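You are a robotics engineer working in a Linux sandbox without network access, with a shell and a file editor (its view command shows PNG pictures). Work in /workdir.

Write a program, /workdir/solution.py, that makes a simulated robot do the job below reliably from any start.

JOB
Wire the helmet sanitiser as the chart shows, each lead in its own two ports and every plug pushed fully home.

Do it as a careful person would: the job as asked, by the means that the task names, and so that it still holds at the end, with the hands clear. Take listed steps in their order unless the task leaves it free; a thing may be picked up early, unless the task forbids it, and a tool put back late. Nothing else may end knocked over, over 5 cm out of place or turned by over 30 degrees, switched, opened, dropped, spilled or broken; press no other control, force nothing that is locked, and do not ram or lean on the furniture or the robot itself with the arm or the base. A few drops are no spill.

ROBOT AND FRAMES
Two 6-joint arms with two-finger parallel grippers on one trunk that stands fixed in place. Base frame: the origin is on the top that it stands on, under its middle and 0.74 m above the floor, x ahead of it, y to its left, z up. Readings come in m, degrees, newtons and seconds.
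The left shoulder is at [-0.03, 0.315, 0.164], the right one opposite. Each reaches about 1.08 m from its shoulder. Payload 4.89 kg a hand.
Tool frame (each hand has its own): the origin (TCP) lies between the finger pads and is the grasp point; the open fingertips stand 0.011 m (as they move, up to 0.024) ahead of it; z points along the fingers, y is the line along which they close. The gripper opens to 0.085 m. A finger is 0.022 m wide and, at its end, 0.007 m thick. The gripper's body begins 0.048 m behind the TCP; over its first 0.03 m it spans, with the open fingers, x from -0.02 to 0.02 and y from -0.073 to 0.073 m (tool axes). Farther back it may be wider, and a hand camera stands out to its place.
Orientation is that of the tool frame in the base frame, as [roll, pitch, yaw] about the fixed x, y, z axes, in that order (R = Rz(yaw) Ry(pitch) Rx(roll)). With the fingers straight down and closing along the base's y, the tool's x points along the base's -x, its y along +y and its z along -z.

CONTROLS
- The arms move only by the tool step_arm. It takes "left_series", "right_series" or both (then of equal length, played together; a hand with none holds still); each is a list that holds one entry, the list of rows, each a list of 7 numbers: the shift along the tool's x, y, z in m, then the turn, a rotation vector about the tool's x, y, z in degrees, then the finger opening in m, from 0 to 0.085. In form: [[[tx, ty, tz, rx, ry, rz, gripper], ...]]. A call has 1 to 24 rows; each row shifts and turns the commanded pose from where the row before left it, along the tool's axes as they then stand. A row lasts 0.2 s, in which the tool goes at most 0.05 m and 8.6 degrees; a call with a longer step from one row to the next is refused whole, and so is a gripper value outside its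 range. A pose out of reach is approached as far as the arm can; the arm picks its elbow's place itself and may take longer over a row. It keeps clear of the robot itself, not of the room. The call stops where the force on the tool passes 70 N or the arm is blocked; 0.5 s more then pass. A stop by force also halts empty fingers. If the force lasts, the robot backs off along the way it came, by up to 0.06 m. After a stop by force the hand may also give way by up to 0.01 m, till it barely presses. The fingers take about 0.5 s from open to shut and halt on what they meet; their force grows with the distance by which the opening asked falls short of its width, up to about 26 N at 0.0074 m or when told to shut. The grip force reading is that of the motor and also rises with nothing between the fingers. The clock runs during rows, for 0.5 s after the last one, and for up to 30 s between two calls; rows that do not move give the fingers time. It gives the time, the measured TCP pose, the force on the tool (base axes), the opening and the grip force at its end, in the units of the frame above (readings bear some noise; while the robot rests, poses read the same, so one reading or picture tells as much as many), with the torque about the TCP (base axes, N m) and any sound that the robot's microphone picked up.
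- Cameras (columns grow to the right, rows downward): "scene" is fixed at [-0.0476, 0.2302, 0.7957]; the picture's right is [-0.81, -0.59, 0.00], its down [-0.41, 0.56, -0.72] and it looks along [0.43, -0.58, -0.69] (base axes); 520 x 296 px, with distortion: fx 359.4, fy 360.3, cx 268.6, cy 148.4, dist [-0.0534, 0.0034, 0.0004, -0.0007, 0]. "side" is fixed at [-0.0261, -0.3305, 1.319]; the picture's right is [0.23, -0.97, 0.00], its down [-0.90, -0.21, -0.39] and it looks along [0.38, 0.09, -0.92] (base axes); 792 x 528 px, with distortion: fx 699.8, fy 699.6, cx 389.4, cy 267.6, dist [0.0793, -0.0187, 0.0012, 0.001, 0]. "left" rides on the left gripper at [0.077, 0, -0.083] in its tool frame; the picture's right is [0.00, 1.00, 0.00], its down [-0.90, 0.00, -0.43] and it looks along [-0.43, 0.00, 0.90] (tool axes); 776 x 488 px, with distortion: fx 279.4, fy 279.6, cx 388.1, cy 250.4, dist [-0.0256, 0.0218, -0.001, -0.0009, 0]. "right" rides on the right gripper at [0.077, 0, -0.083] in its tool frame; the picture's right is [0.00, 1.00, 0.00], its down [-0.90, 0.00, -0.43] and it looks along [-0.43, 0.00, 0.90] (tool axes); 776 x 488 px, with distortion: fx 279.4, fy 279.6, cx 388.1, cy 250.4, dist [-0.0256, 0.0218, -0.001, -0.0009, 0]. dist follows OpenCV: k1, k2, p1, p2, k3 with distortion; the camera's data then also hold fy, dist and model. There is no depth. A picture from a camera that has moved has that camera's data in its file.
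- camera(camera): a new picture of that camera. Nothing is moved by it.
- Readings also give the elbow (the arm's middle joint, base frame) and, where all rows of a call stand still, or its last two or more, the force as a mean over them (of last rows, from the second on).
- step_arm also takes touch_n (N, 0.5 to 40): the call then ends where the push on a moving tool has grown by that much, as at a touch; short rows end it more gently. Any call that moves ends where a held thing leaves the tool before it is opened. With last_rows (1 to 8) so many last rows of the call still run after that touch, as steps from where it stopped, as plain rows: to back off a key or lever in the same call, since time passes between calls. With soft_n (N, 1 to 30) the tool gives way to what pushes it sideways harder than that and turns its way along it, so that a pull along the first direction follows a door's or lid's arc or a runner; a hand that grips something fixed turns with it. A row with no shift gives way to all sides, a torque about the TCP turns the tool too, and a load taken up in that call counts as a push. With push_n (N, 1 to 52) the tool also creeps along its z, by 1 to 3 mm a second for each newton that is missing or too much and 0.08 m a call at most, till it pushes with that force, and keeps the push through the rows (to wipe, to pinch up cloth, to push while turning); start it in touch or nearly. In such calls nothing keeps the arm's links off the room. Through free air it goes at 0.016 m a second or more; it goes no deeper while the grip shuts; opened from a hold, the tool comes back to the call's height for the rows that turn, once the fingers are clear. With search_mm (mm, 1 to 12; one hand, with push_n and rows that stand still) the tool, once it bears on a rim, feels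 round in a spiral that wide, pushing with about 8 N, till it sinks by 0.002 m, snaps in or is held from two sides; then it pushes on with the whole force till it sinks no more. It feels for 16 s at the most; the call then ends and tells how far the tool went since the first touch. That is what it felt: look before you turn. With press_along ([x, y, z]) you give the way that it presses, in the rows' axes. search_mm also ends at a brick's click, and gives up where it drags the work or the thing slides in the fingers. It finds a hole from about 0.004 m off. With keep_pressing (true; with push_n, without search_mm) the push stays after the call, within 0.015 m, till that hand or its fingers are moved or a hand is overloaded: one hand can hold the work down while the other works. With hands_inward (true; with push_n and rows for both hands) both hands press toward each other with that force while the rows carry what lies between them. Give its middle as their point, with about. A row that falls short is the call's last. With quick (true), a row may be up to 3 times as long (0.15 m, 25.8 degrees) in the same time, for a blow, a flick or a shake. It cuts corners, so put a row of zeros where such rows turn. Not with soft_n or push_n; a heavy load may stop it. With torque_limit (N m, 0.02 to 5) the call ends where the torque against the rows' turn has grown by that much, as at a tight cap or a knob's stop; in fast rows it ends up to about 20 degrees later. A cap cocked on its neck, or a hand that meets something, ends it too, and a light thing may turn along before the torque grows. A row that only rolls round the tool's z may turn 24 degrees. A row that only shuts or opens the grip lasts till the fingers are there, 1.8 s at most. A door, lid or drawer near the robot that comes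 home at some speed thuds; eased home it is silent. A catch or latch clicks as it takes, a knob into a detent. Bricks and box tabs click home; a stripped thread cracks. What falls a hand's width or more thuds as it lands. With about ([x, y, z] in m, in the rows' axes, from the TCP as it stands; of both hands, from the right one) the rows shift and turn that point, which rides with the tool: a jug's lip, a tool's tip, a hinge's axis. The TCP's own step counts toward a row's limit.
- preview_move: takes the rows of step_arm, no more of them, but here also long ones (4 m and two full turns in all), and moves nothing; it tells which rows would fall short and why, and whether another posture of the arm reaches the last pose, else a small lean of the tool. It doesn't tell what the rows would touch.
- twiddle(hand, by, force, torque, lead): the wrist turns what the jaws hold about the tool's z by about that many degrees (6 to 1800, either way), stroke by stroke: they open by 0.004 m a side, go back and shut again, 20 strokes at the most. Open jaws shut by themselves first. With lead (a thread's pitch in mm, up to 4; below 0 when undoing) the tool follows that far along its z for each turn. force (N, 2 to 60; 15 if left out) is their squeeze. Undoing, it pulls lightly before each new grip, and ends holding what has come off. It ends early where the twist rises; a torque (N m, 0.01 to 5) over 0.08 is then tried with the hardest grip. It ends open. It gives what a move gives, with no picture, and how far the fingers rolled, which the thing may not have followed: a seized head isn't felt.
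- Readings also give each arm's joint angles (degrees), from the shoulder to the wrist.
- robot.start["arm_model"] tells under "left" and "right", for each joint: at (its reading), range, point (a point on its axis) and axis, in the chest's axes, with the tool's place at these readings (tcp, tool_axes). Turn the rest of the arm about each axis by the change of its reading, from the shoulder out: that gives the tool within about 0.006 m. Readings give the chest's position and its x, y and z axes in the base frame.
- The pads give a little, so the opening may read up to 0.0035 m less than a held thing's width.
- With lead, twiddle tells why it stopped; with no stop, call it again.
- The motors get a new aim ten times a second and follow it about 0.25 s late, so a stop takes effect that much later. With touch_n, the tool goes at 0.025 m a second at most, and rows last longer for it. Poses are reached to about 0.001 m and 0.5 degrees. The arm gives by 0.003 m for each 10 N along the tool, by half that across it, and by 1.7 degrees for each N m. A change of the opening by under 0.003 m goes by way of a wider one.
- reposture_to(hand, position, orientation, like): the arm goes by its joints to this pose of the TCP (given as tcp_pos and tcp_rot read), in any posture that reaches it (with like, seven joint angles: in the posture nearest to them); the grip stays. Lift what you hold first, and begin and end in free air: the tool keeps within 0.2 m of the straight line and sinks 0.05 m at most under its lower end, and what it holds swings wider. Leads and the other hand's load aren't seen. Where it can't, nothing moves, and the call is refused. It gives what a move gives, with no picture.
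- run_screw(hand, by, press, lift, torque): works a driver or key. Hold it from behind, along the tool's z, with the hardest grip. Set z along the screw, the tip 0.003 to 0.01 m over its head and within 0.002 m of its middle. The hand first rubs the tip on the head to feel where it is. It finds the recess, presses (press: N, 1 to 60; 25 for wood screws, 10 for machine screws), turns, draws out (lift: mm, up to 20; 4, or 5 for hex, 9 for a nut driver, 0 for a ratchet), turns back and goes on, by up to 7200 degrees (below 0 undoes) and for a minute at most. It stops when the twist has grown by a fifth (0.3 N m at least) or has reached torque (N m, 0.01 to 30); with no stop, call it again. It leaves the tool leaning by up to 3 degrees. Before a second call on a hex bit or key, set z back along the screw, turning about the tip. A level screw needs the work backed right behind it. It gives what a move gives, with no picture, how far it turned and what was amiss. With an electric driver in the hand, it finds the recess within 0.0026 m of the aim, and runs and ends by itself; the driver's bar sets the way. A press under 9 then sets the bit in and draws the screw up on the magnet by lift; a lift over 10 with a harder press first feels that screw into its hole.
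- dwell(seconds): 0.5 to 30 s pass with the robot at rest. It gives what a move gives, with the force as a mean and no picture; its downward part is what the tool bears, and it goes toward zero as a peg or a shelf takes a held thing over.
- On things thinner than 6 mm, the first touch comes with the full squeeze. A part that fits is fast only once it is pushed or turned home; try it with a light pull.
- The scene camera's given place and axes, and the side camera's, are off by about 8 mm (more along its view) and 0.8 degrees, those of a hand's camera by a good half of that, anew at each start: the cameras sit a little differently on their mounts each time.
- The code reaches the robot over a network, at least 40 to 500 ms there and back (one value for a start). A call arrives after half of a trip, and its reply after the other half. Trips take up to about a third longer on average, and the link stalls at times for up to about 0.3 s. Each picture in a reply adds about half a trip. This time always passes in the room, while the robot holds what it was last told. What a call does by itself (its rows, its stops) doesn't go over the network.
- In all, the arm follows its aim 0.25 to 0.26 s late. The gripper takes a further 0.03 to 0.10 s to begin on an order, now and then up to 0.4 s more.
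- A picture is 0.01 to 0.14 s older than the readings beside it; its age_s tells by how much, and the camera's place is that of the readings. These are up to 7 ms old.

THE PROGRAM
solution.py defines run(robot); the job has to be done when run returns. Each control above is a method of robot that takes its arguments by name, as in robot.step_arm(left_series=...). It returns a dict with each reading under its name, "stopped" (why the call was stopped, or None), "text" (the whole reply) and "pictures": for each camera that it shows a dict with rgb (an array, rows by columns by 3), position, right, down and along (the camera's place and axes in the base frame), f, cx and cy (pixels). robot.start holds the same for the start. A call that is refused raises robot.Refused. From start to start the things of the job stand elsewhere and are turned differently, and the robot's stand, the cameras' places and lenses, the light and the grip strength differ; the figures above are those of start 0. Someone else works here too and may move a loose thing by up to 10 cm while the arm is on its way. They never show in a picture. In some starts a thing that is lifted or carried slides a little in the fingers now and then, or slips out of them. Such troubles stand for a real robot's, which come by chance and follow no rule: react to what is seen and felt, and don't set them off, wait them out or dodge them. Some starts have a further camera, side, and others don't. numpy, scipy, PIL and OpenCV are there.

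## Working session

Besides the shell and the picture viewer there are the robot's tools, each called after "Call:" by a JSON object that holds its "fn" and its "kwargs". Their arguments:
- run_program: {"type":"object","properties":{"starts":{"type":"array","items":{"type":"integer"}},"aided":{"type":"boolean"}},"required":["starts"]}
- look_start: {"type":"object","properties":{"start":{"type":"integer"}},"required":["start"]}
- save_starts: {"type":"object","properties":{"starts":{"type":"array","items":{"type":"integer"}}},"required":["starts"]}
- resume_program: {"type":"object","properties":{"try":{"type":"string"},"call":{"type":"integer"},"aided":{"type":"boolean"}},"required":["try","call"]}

Start 0 reads:
clock: 0.0
left_tcp_pos: [0.3867, -0.0384, 0.3275]
left_tcp_rot: [-180.0, 0.0, 180.0]
left_force: [-0.3, 0.5, 0.1]
left_torque: [-0.01, -0.02, 0.02]
left_opening: 0.085
left_finger_force: 0.0
left_joint angles: [40.8, 7.4, 0.0, 84.9, 92.4, 90.0, 40.8]
left_elbow: [0.0971, 0.3786, 0.5832]
right_tcp_pos: [0.4245, -0.4771, 0.3456]
right_tcp_rot: [-180.0, 0.0, 180.0]
right_force: [-0.5, -0.1, 0.6]
right_torque: [-0.02, 0.01, 0.0]
right_opening: 0.0852
right_finger_force: 0.0
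right_joint angles: [-30.2, -20.3, 0.0, 106.7, 86.3, 90.0, -30.3]
right_elbow: [-0.0654, -0.3401, 0.5629]
chest position: [-0.0001, -0.0, 0.164]
chest axes: [[1.0, 0.0004, 0.0], [-0.0004, 1.0, 0.0], [0.0, 0.0, 1.0]]
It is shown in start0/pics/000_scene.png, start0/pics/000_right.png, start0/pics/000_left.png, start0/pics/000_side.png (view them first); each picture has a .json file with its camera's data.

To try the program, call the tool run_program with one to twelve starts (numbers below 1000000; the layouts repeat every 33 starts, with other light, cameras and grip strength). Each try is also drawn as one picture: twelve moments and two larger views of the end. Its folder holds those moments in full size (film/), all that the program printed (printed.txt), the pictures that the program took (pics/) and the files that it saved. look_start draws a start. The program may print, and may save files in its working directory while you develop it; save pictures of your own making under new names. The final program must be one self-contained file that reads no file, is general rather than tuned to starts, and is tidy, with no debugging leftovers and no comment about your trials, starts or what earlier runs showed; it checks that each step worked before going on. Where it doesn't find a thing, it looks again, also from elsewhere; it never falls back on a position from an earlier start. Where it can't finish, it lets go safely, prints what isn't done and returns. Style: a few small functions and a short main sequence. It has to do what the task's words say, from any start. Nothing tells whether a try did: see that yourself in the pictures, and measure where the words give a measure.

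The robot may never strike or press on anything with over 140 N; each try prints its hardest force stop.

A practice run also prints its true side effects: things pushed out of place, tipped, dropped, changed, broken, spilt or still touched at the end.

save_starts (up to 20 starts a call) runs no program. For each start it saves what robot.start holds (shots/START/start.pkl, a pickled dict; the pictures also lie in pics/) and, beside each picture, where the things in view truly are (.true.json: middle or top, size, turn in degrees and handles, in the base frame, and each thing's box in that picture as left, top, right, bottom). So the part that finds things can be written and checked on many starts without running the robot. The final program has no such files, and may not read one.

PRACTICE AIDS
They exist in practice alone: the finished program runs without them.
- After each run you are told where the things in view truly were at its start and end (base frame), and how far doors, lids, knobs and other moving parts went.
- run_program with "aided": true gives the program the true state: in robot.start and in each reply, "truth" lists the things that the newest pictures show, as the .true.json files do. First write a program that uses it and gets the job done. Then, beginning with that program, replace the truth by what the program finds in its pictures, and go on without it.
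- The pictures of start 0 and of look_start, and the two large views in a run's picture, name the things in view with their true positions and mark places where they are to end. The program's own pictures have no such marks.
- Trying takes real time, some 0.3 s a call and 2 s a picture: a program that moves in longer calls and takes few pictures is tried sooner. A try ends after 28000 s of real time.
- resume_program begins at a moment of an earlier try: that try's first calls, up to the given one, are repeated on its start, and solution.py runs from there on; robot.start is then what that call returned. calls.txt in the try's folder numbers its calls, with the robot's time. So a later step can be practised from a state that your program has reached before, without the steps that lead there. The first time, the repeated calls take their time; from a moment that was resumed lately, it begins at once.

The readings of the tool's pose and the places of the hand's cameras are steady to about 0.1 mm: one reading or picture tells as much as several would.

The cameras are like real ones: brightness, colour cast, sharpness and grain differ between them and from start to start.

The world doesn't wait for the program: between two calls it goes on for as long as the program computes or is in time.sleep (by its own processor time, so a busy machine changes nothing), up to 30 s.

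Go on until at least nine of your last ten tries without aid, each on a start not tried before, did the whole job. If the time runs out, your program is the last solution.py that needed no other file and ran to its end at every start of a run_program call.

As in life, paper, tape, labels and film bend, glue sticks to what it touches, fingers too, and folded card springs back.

```bash
cd /workdir; ls -laR . | head -50; cat start0/pics/*.json; nproc; free -g; python3 -c "import sys;print(sys.version)"; pip list 2>/dev/null
```

```text
.:
total 16
drwxr-xr-x  4 agent agent 4096 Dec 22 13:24 .
drwxr-xr-x 22 root  root  4096 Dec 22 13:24 ..
drwxr-xr-x  2 agent agent 4096 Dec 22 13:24 pics
drwxr-xr-x  3 agent agent 4096 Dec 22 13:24 start0

./pics:
total 8
drwxr-xr-x 2 agent agent 4096 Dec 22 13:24 .
drwxr-xr-x 4 agent agent 4096 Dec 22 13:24 ..

./start0:
total 12
drwxr-xr-x 3 agent agent 4096 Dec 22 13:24 .
drwxr-xr-x 4 agent agent 4096 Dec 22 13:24 ..
drwxr-xr-x 2 agent agent 4096 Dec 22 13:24 pics

./start0/pics:
total 1720
drwxr-xr-x 2 agent agent   4096 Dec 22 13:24 .
drwxr-xr-x 3 agent agent   4096 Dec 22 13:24 ..
-rw-r--r-- 1 agent agent    272 Jan  1  1970 000_left.json
-rw-r--r-- 1 agent agent 470902 Jan  1  1970 000_left.png
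-rw-r--r-- 1 agent agent    270 Jan  1  1970 000_right.json
-rw-r--r-- 1 agent agent 458331 Jan  1  1970 000_right.png
-rw-r--r-- 1 agent agent    278 Jan  1  1970 000_scene.json
-rw-r--r-- 1 agent agent 239002 Jan  1  1970 000_scene.png
-rw-r--r-- 1 agent agent    276 Jan  1  1970 000_side.json
-rw-r--r-- 1 agent agent 564470 Jan  1  1970 000_side.png
{"position": [0.3092, -0.0392, 0.4093], "right": [-0.002, 1.0, -0.0009], "down": [0.9027, 0.0022, 0.4304], "along": [0.4304, 0.0, -0.9027], "f": 279.4, "cx": 388.1, "cy": 250.4, "fy": 279.6, "dist": [-0.0256, 0.0218, -0.001, -0.0009, 0], "model": "radial", "age_s": 0.127}{"position": [0.3472, -0.4791, 0.4292], "right": [-0.002, 1.0, -0.0005], "down": [0.9029, 0.0021, 0.43], "along": [0.43, 0.0004, -0.9029], "f": 279.4, "cx": 388.1, "cy": 250.4, "fy": 279.6, "dist": [-0.0256, 0.0218, -0.001, -0.0009, 0], "model": "radial", "age_s": 0.13}{"position": [-0.0476, 0.2302, 0.7957], "right": [-0.8063, -0.5915, 0.0], "down": [-0.4103, 0.5594, -0.7202], "along": [0.426, -0.5807, -0.6937], "f": 359.4, "cx": 268.6, "cy": 148.4, "fy": 360.3, "dist": [-0.0534, 0.0034, 0.0004, -0.0007, 0], "model": "radial", "age_s": 0.127}{"position": [-0.0261, -0.3305, 1.319], "right": [0.2257, -0.9742, 0.0], "down": [-0.8968, -0.2077, -0.3906], "along": [0.3805, 0.0881, -0.9206], "f": 699.8, "cx": 389.4, "cy": 267.6, "fy": 699.6, "dist": [0.0793, -0.0187, 0.0012, 0.001, 0], "model": "radial", "age_s": 0.132}2
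               total        used        free      shared  buff/cache   available
Mem:               3           0           3           0           0           3
Swap:              0           0           0
3.13.15 (main, Aug  5 2026, 12:25:43) [GCC 15.3.0]
```

View /workdir/start0/pics/000_scene.png

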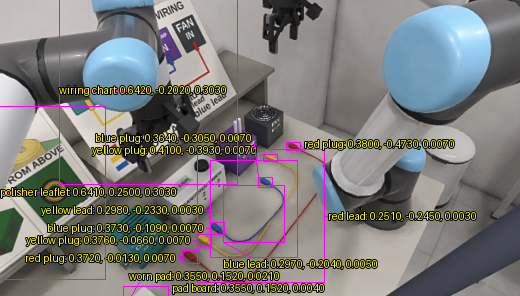

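View /workdir/start0/pics/000_right.png

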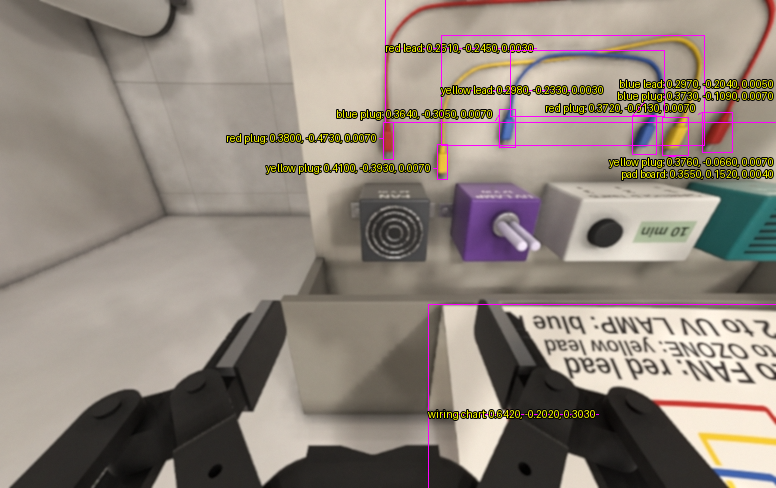

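View /workdir/start0/pics/000_left.png

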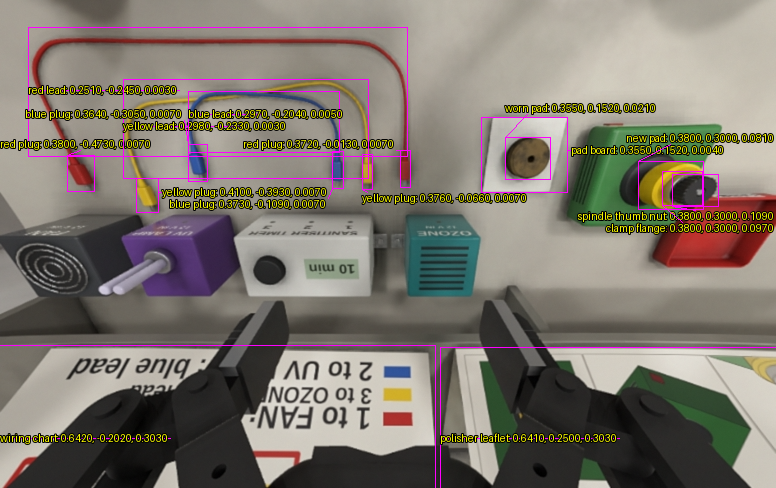

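View /workdir/start0/pics/000_side.png

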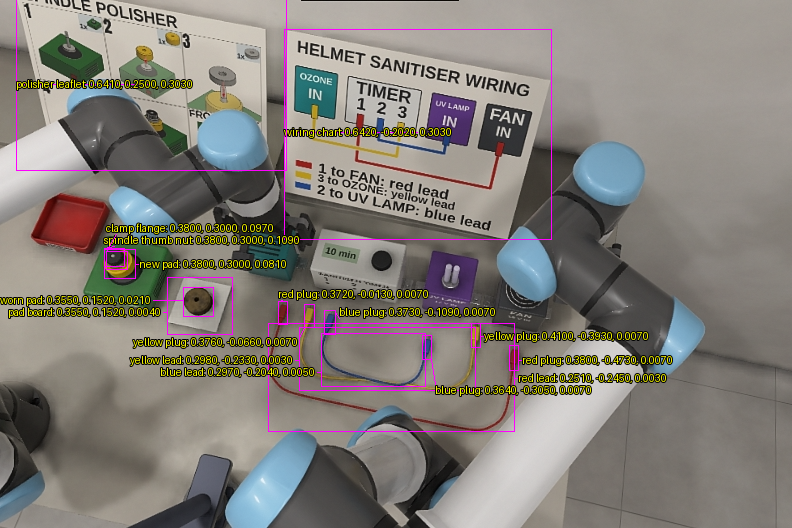

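Call:
{"fn": "save_starts", "kwargs": {"starts": [0,1,2,3,4,5,6,7,8,9,10,11,12,13,14,15,16,17,18,19]}}

```text
shots/0: start.pkl, pics/000_scene.true.json, pics/000_right.true.json, pics/000_left.true.json, pics/000_side.true.json
shots/1: start.pkl, pics/000_scene.true.json, pics/000_right.true.json, pics/000_left.true.json, pics/000_side.true.json
shots/2: start.pkl, pics/000_scene.true.json, pics/000_right.true.json, pics/000_left.true.json, pics/000_side.true.json
shots/3: start.pkl, pics/000_scene.true.json, pics/000_right.true.json, pics/000_left.true.json, pics/000_side.true.json
shots/4: start.pkl, pics/000_scene.true.json, pics/000_right.true.json, pics/000_left.true.json, pics/000_side.true.json
shots/5: start.pkl, pics/000_scene.true.json, pics/000_right.true.json, pics/000_left.true.json, pics/000_side.true.json
shots/6: start.pkl, pics/000_scene.true.json, pics/000_right.true.json, pics/000_left.true.json, pics/000_side.true.json
shots/7: start.pkl, pics/000_scene.true.json, pics/000_right.true.json, pics/000_left.true.json, pics/000_side.true.json
shots/8: start.pkl, pics/000_scene.true.json, pics/000_right.true.json, pics/000_left.true.json, pics/000_side.true.json
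shots/9: start.pkl, pics/000_scene.true.json, pics/000_right.true.json, pics/000_left.true.json, pics/000_side.true.json
shots/10: start.pkl, pics/000_scene.true.json, pics/000_right.true.json, pics/000_left.true.json, pics/000_side.true.json
shots/11: start.pkl, pics/000_scene.true.json, pics/000_right.true.json, pics/000_left.true.json, pics/000_side.true.json
shots/12: start.pkl, pics/000_scene.true.json, pics/000_right.true.json, pics/000_left.true.json, pics/000_side.true.json
shots/13: start.pkl, pics/000_scene.true.json, pics/000_right.true.json, pics/000_left.true.json, pics/000_side.true.json
shots/14: start.pkl, pics/000_scene.true.json, pics/000_right.true.json, pics/000_left.true.json, pics/000_side.true.json
shots/15: start.pkl, pics/000_scene.true.json, pics/000_right.true.json, pics/000_left.true.json, pics/000_side.true.json
shots/16: start.pkl, pics/000_scene.true.json, pics/000_right.true.json, pics/000_left.true.json, pics/000_side.true.json
shots/17: start.pkl, pics/000_scene.true.json, pics/000_right.true.json, pics/000_left.true.json, pics/000_side.true.json
shots/18: start.pkl, pics/000_scene.true.json, pics/000_right.true.json, pics/000_left.true.json, pics/000_side.true.json
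shots/19: start.pkl, pics/000_scene.true.json, pics/000_right.true.json, pics/000_left.true.json, pics/000_side.true.json
```

Call:
{"fn": "save_starts", "kwargs": {"starts": [20,21,22,23,24,25,26,27,28,29,30,31,32]}}

```text
shots/20: start.pkl, pics/000_scene.true.json, pics/000_right.true.json, pics/000_left.true.json, pics/000_side.true.json
shots/21: start.pkl, pics/000_scene.true.json, pics/000_right.true.json, pics/000_left.true.json, pics/000_side.true.json
shots/22: start.pkl, pics/000_scene.true.json, pics/000_right.true.json, pics/000_left.true.json, pics/000_side.true.json
shots/23: start.pkl, pics/000_scene.true.json, pics/000_right.true.json, pics/000_left.true.json, pics/000_side.true.json
shots/24: start.pkl, pics/000_scene.true.json, pics/000_right.true.json, pics/000_left.true.json, pics/000_side.true.json
shots/25: start.pkl, pics/000_scene.true.json, pics/000_right.true.json, pics/000_left.true.json, pics/000_side.true.json
shots/26: start.pkl, pics/000_scene.true.json, pics/000_right.true.json, pics/000_left.true.json, pics/000_side.true.json
shots/27: start.pkl, pics/000_scene.true.json, pics/000_right.true.json, pics/000_left.true.json, pics/000_side.true.json
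shots/28: start.pkl, pics/000_scene.true.json, pics/000_right.true.json, pics/000_left.true.json, pics/000_side.true.json
shots/29: start.pkl, pics/000_scene.true.json, pics/000_right.true.json, pics/000_left.true.json, pics/000_side.true.json
shots/30: start.pkl, pics/000_scene.true.json, pics/000_right.true.json, pics/000_left.true.json, pics/000_side.true.json
shots/31: start.pkl, pics/000_scene.true.json, pics/000_right.true.json, pics/000_left.true.json, pics/000_side.true.json
shots/32: start.pkl, pics/000_scene.true.json, pics/000_right.true.json, pics/000_left.true.json, pics/000_side.true.json
```

```bash
cd /workdir; ls shots/0 shots/0/pics; cat shots/0/pics/000_left.true.json; echo; python3 -c "
import pickle
s=pickle.load(open('shots/0/start.pkl','rb'))
for k,v in s.items():
    if k!='pictures': print(k,':',v)
for k,v in s['pictures'].items(): print(k,{a:(b if a!='rgb' else b.shape) for a,b in v.items()})
import cv2,scipy,numpy;print(cv2.__version__,scipy.__version__,numpy.__version__)
"; python3 -c "import matplotlib"; fc-list | head
```

```text
shots/0:
pics
start.pkl

shots/0/pics:
000_left.json
000_left.png
000_left.true.json
000_right.json
000_right.png
000_right.true.json
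000_scene.json
000_scene.png
000_scene.true.json
000_side.json
000_side.png
000_side.true.json
{"time_s": 0.0, "things": [{"name": "red lead", "centre": [0.251, -0.245, 0.003], "corners": [[0.243, -0.03, 0.002], [0.25, -0.46, 0.002], [0.357, -0.473, 0.007], [0.349, -0.013, 0.007]], "top_z": 0.007, "box": [28, 27, 407, 156]}, {"name": "red plug", "centre": [0.372, -0.013, 0.007], "size": [0.014, 0.014, 0.05], "yaw": 91.0, "tilt": 90, "foot_top_z": [0.0, 0.014], "box": [400, 150, 410, 187]}, {"name": "red plug", "centre": [0.38, -0.473, 0.007], "size": [0.014, 0.014, 0.05], "yaw": 91.0, "tilt": 90, "foot_top_z": [0.0, 0.014], "box": [67, 155, 94, 191]}, {"name": "yellow lead", "centre": [0.298, -0.233, 0.003], "corners": [[0.278, -0.085, 0.002], [0.313, -0.384, 0.002], [0.387, -0.394, 0.007], [0.354, -0.066, 0.007]], "top_z": 0.007, "box": [123, 79, 368, 178]}, {"name": "yellow plug", "centre": [0.376, -0.066, 0.007], "size": [0.014, 0.014, 0.05], "yaw": 90.0, "tilt": 90, "foot_top_z": [0.0, 0.014], "box": [362, 154, 372, 189]}, {"name": "yellow plug", "centre": [0.41, -0.393, 0.007], "size": [0.014, 0.014, 0.05], "yaw": 93.0, "tilt": 90, "foot_top_z": [0.0, 0.014], "box": [136, 178, 158, 212]}, {"name": "blue lead", "centre": [0.297, -0.204, 0.005], "corners": [[0.292, -0.29, 0.005], [0.341, -0.305, 0.007], [0.351, -0.107, 0.007], [0.301, -0.117, 0.002]], "top_z": 0.007, "box": [188, 91, 339, 152]}, {"name": "blue plug", "centre": [0.373, -0.109, 0.007], "size": [0.014, 0.014, 0.05], "yaw": 86.0, "tilt": 90, "foot_top_z": [0.0, 0.014], "box": [332, 151, 343, 188]}, {"name": "blue plug", "centre": [0.364, -0.305, 0.007], "size": [0.014, 0.014, 0.05], "yaw": 89.0, "tilt": 90, "foot_top_z": [0.0, 0.014], "box": [188, 144, 207, 181]}, {"name": "wiring chart", "centre": [0.642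, -0.202, 0.303], "size": [0.42, 0.193, 0.265], "yaw": -91.0, "tilt": 0, "foot_top_z": [0.17, 0.435], "box": [-55, 345, 435, 528]}, {"name": "worn pad", "centre": [0.355, 0.152, 0.021], "size": [0.052, 0.052, 0.025], "yaw": -90.0, "tilt": 0, "foot_top_z": [0.008, 0.033], "box": [505, 137, 550, 179]}, {"name": "pad board", "centre": [0.355, 0.152, 0.004], "size": [0.1, 0.1, 0.008], "yaw": -90.0, "tilt": 0, "foot_top_z": [0.0, 0.008], "box": [481, 117, 567, 192]}, {"name": "polisher leaflet", "centre": [0.641, 0.25, 0.303], "size": [0.42, 0.193, 0.265], "yaw": -90.0, "tilt": 0, "foot_top_z": [0.17, 0.435], "box": [440, 347, 828, 527]}, {"name": "spindle thumb nut", "centre": [0.38, 0.3, 0.109], "size": [0.032, 0.032, 0.014], "yaw": -90.0, "tilt": 0, "foot_top_z": [0.102, 0.116], "box": [672, 174, 718, 206]}, {"name": "clamp flange", "centre": [0.38, 0.3, 0.097], "size": [0.036, 0.036, 0.009], "yaw": -90.0, "tilt": 0, "foot_top_z": [0.093, 0.102], "box": [662, 171, 702, 205]}, {"name": "new pad", "centre": [0.38, 0.3, 0.081], "size": [0.052, 0.052, 0.025], "yaw": -90.0, "tilt": 0, "foot_top_z": [0.068, 0.093], "box": [638, 161, 703, 209]}]}
stopped : None
text : clock: 0.0
left_tcp_pos: [0.3867, -0.0384, 0.3275]
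left_tcp_rot: [-180.0, 0.0, 180.0]
left_force: [-0.3, 0.5, 0.1]
left_torque: [-0.01, -0.02, 0.02]
left_opening: 0.085
left_finger_force: 0.0
left_joint angles: [40.8, 7.4, 0.0, 84.9, 92.4, 90.0, 40.8]
left_elbow: [0.0971, 0.3786, 0.5832]
right_tcp_pos: [0.4245, -0.4771, 0.3456]
right_tcp_rot: [-180.0, 0.0, 180.0]
right_force: [-0.5, -0.1, 0.6]
right_torque: [-0.02, 0.01, 0.0]
right_opening: 0.0852
right_finger_force: 0.0
right_joint angles: [-30.2, -20.3, 0.0, 106.7, 86.3, 90.0, -30.3]
right_elbow: [-0.0654, -0.3401, 0.5629]
chest position: [-0.0001, -0.0, 0.164]
chest axes: [[1.0, 0.0004, 0.0], [-0.0004, 1.0, 0.0], [0.0, 0.0, 1.0]]
clock : 0.0
left_tcp_pos : [0.3867, -0.0384, 0.3275]
left_tcp_rot : [-180.0, 0.0, 180.0]
left_force : [-0.3, 0.5, 0.1]
left_torque : [-0.01, -0.02, 0.02]
left_opening : 0.085
left_finger_force : 0.0
left_joint angles : [40.8, 7.4, 0.0, 84.9, 92.4, 90.0, 40.8]
left_elbow : [0.0971, 0.3786, 0.5832]
right_tcp_pos : [0.4245, -0.4771, 0.3456]
right_tcp_rot : [-180.0, 0.0, 180.0]
right_force : [-0.5, -0.1, 0.6]
right_torque : [-0.02, 0.01, 0.0]
right_opening : 0.0852
right_finger_force : 0.0
right_joint angles : [-30.2, -20.3, 0.0, 106.7, 86.3, 90.0, -30.3]
right_elbow : [-0.0654, -0.3401, 0.5629]
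chest position : [-0.0001, -0.0, 0.164]
chest axes : [[1.0, 0.0004, 0.0], [-0.0004, 1.0, 0.0], [0.0, 0.0, 1.0]]
arm_model : {'left': {'at': [40.77, 7.44, 0.0, 84.88, 92.36, 90.0, 40.78], 'range': [[-170.0, 170.0], [-95.0, 112.0], [0.0, 0.0], [2.0, 164.0], [-66.0, 273.0], [-170.0, 170.0], [-175.0, 175.0]], 'point': [[0.06, 0.42, 0.0], [-0.0301, 0.3155, 0.0], [-0.0301, 0.3155, 0.0], [0.0971, 0.3788, 0.4215], [0.3937, 0.123, 0.4056], [0.3108, 0.0268, 0.4056], [0.3866, -0.0385, 0.3057]], 'axis': [[0.0, 0.0, -1.0], [0.653, 0.7574, 0.0], [0.0, 0.0, 0.0], [0.653, 0.7574, 0.0], [-0.653, -0.7574, 0.0], [0.7574, -0.653, 0.0007], [-0.0005, 0.0004, 1.0]], 'slides': [False, False, False, False, False, False, False], 'tcp': [0.3867, -0.0386, 0.1636], 'tool_axes': [[-1.0, -0.0003, -0.0005], [-0.0003, 1.0, -0.0004], [0.0005, -0.0004, -1.0]]}, 'right': {'at': [-30.23, -20.33, 0.0, 106.65, 86.33, 90.0, -30.25], 'range': [[-170.0, 170.0], [-95.0, 112.0], [0.0, 0.0], [2.0, 164.0], [-66.0, 273.0], [-170.0, 170.0], [-175.0, 175.0]], 'point': [[0.06, -0.42, 0.0], [0.1295, -0.3008, 0.0], [0.1295, -0.3008, 0.0], [-0.064, -0.3396, 0.3986], [0.274, -0.5366, 0.4237], [0.3379, -0.4269, 0.4237], [0.4243, -0.4772, 0.3237]], 'axis': [[0.0, 0.0, 1.0], [0.5035, 0.864, 0.0], [0.0, 0.0, 0.0], [0.5035, 0.864, 0.0], [-0.5035, -0.864, 0.0], [-0.864, 0.5035, 0.0], [0.0, 0.0, -1.0]], 'slides': [False, False, False, False, False, False, False], 'tcp': [0.4243, -0.4772, 0.1816], 'tool_axes': [[-1.0, -0.0003, 0.0], [-0.0003, 1.0, 0.0], [0.0, 0.0, -1.0]]}}
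scene {'position': array([-0.0476,  0.2302,  0.7957]), 'right': array([-0.8063, -0.5915,  0.    ]), 'down': array([-0.4103,  0.5594, -0.7202]), 'along': array([ 0.426 , -0.5807, -0.6937]), 'f': 359.4, 'cx': 268.6, 'cy': 148.4, 'fy': 360.3, 'dist': array([-0.0534,  0.0034,  0.0004, -0.0007,  0.    ]), 'model': 'radial', 'age_s': 0.127, 'rgb': (296, 520, 3)}
right {'position': array([ 0.3472, -0.4791,  0.4292]), 'right': array([-2.e-03,  1.e+00, -5.e-04]), 'down': array([0.9029, 0.0021, 0.43  ]), 'along': array([ 4.300e-01,  4.000e-04, -9.029e-01]), 'f': 279.4, 'cx': 388.1, 'cy': 250.4, 'fy': 279.6, 'dist': array([-0.0256,  0.0218, -0.001 , -0.0009,  0.    ]), 'model': 'radial', 'age_s': 0.13, 'rgb': (488, 776, 3)}
left {'position': array([ 0.3092, -0.0392,  0.4093]), 'right': array([-2.e-03,  1.e+00, -9.e-04]), 'down': array([0.9027, 0.0022, 0.4304]), 'along': array([ 0.4304,  0.    , -0.9027]), 'f': 279.4, 'cx': 388.1, 'cy': 250.4, 'fy': 279.6, 'dist': array([-0.0256,  0.0218, -0.001 , -0.0009,  0.    ]), 'model': 'radial', 'age_s': 0.127, 'rgb': (488, 776, 3)}
side {'position': array([-0.0261, -0.3305,  1.319 ]), 'right': array([ 0.2257, -0.9742,  0.    ]), 'down': array([-0.8968, -0.2077, -0.3906]), 'along': array([ 0.3805,  0.0881, -0.9206]), 'f': 699.8, 'cx': 389.4, 'cy': 267.6, 'fy': 699.6, 'dist': array([ 0.0793, -0.0187,  0.0012,  0.001 ,  0.    ]), 'model': 'radial', 'age_s': 0.132, 'rgb': (528, 792, 3)}
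4.12.0 1.16.1 2.3.5Traceback (most recent call last):
  File "<string>", line 1, in <module>
    import matplotlib
ModuleNotFoundError: No module named 'matplotlib'
bash: fc-list: command not found
```

```bash
cd /workdir; mkdir -p v; cat > mont.py <<'E'
import cv2,numpy as np,sys
def mont(ims,cols,out,scale=1):
    h=max(i.shape[0] for i in ims);w=max(i.shape[1] for i in ims)
    rows=(len(ims)+cols-1)//cols
    M=np.zeros((rows*h,cols*w,3),np.uint8)
    for k,i in enumerate(ims):
        if i.ndim==2:i=np.dstack([i]*3)
        M[k//cols*h:k//cols*h+i.shape[0],k%cols*w:k%cols*w+i.shape[1]]=i
    if scale!=1:M=cv2.resize(M,None,fx=scale,fy=scale,interpolation=cv2.INTER_AREA if scale<1 else cv2.INTER_CUBIC)
    cv2.imwrite(out,M)
def lab(i,t):
    i=np.ascontiguousarray(i).copy();cv2.putText(i,str(t),(5,22),0,0.7,(0,255,0),2);return i
if __name__=='__main__':
    mont([lab(cv2.imread(f),f[-22:]) for f in sys.argv[4:]],int(sys.argv[2]),sys.argv[1],float(sys.argv[3]))
E
python3 -c "
from mont import *
for b in range(3):
    mont([lab(cv2.imread(f'shots/{s}/pics/000_side.png'),s) for s in range(b*12,min(33,b*12+12))],3,f'v/side{b}.png',0.8)
"
```

```text
(no output)
```

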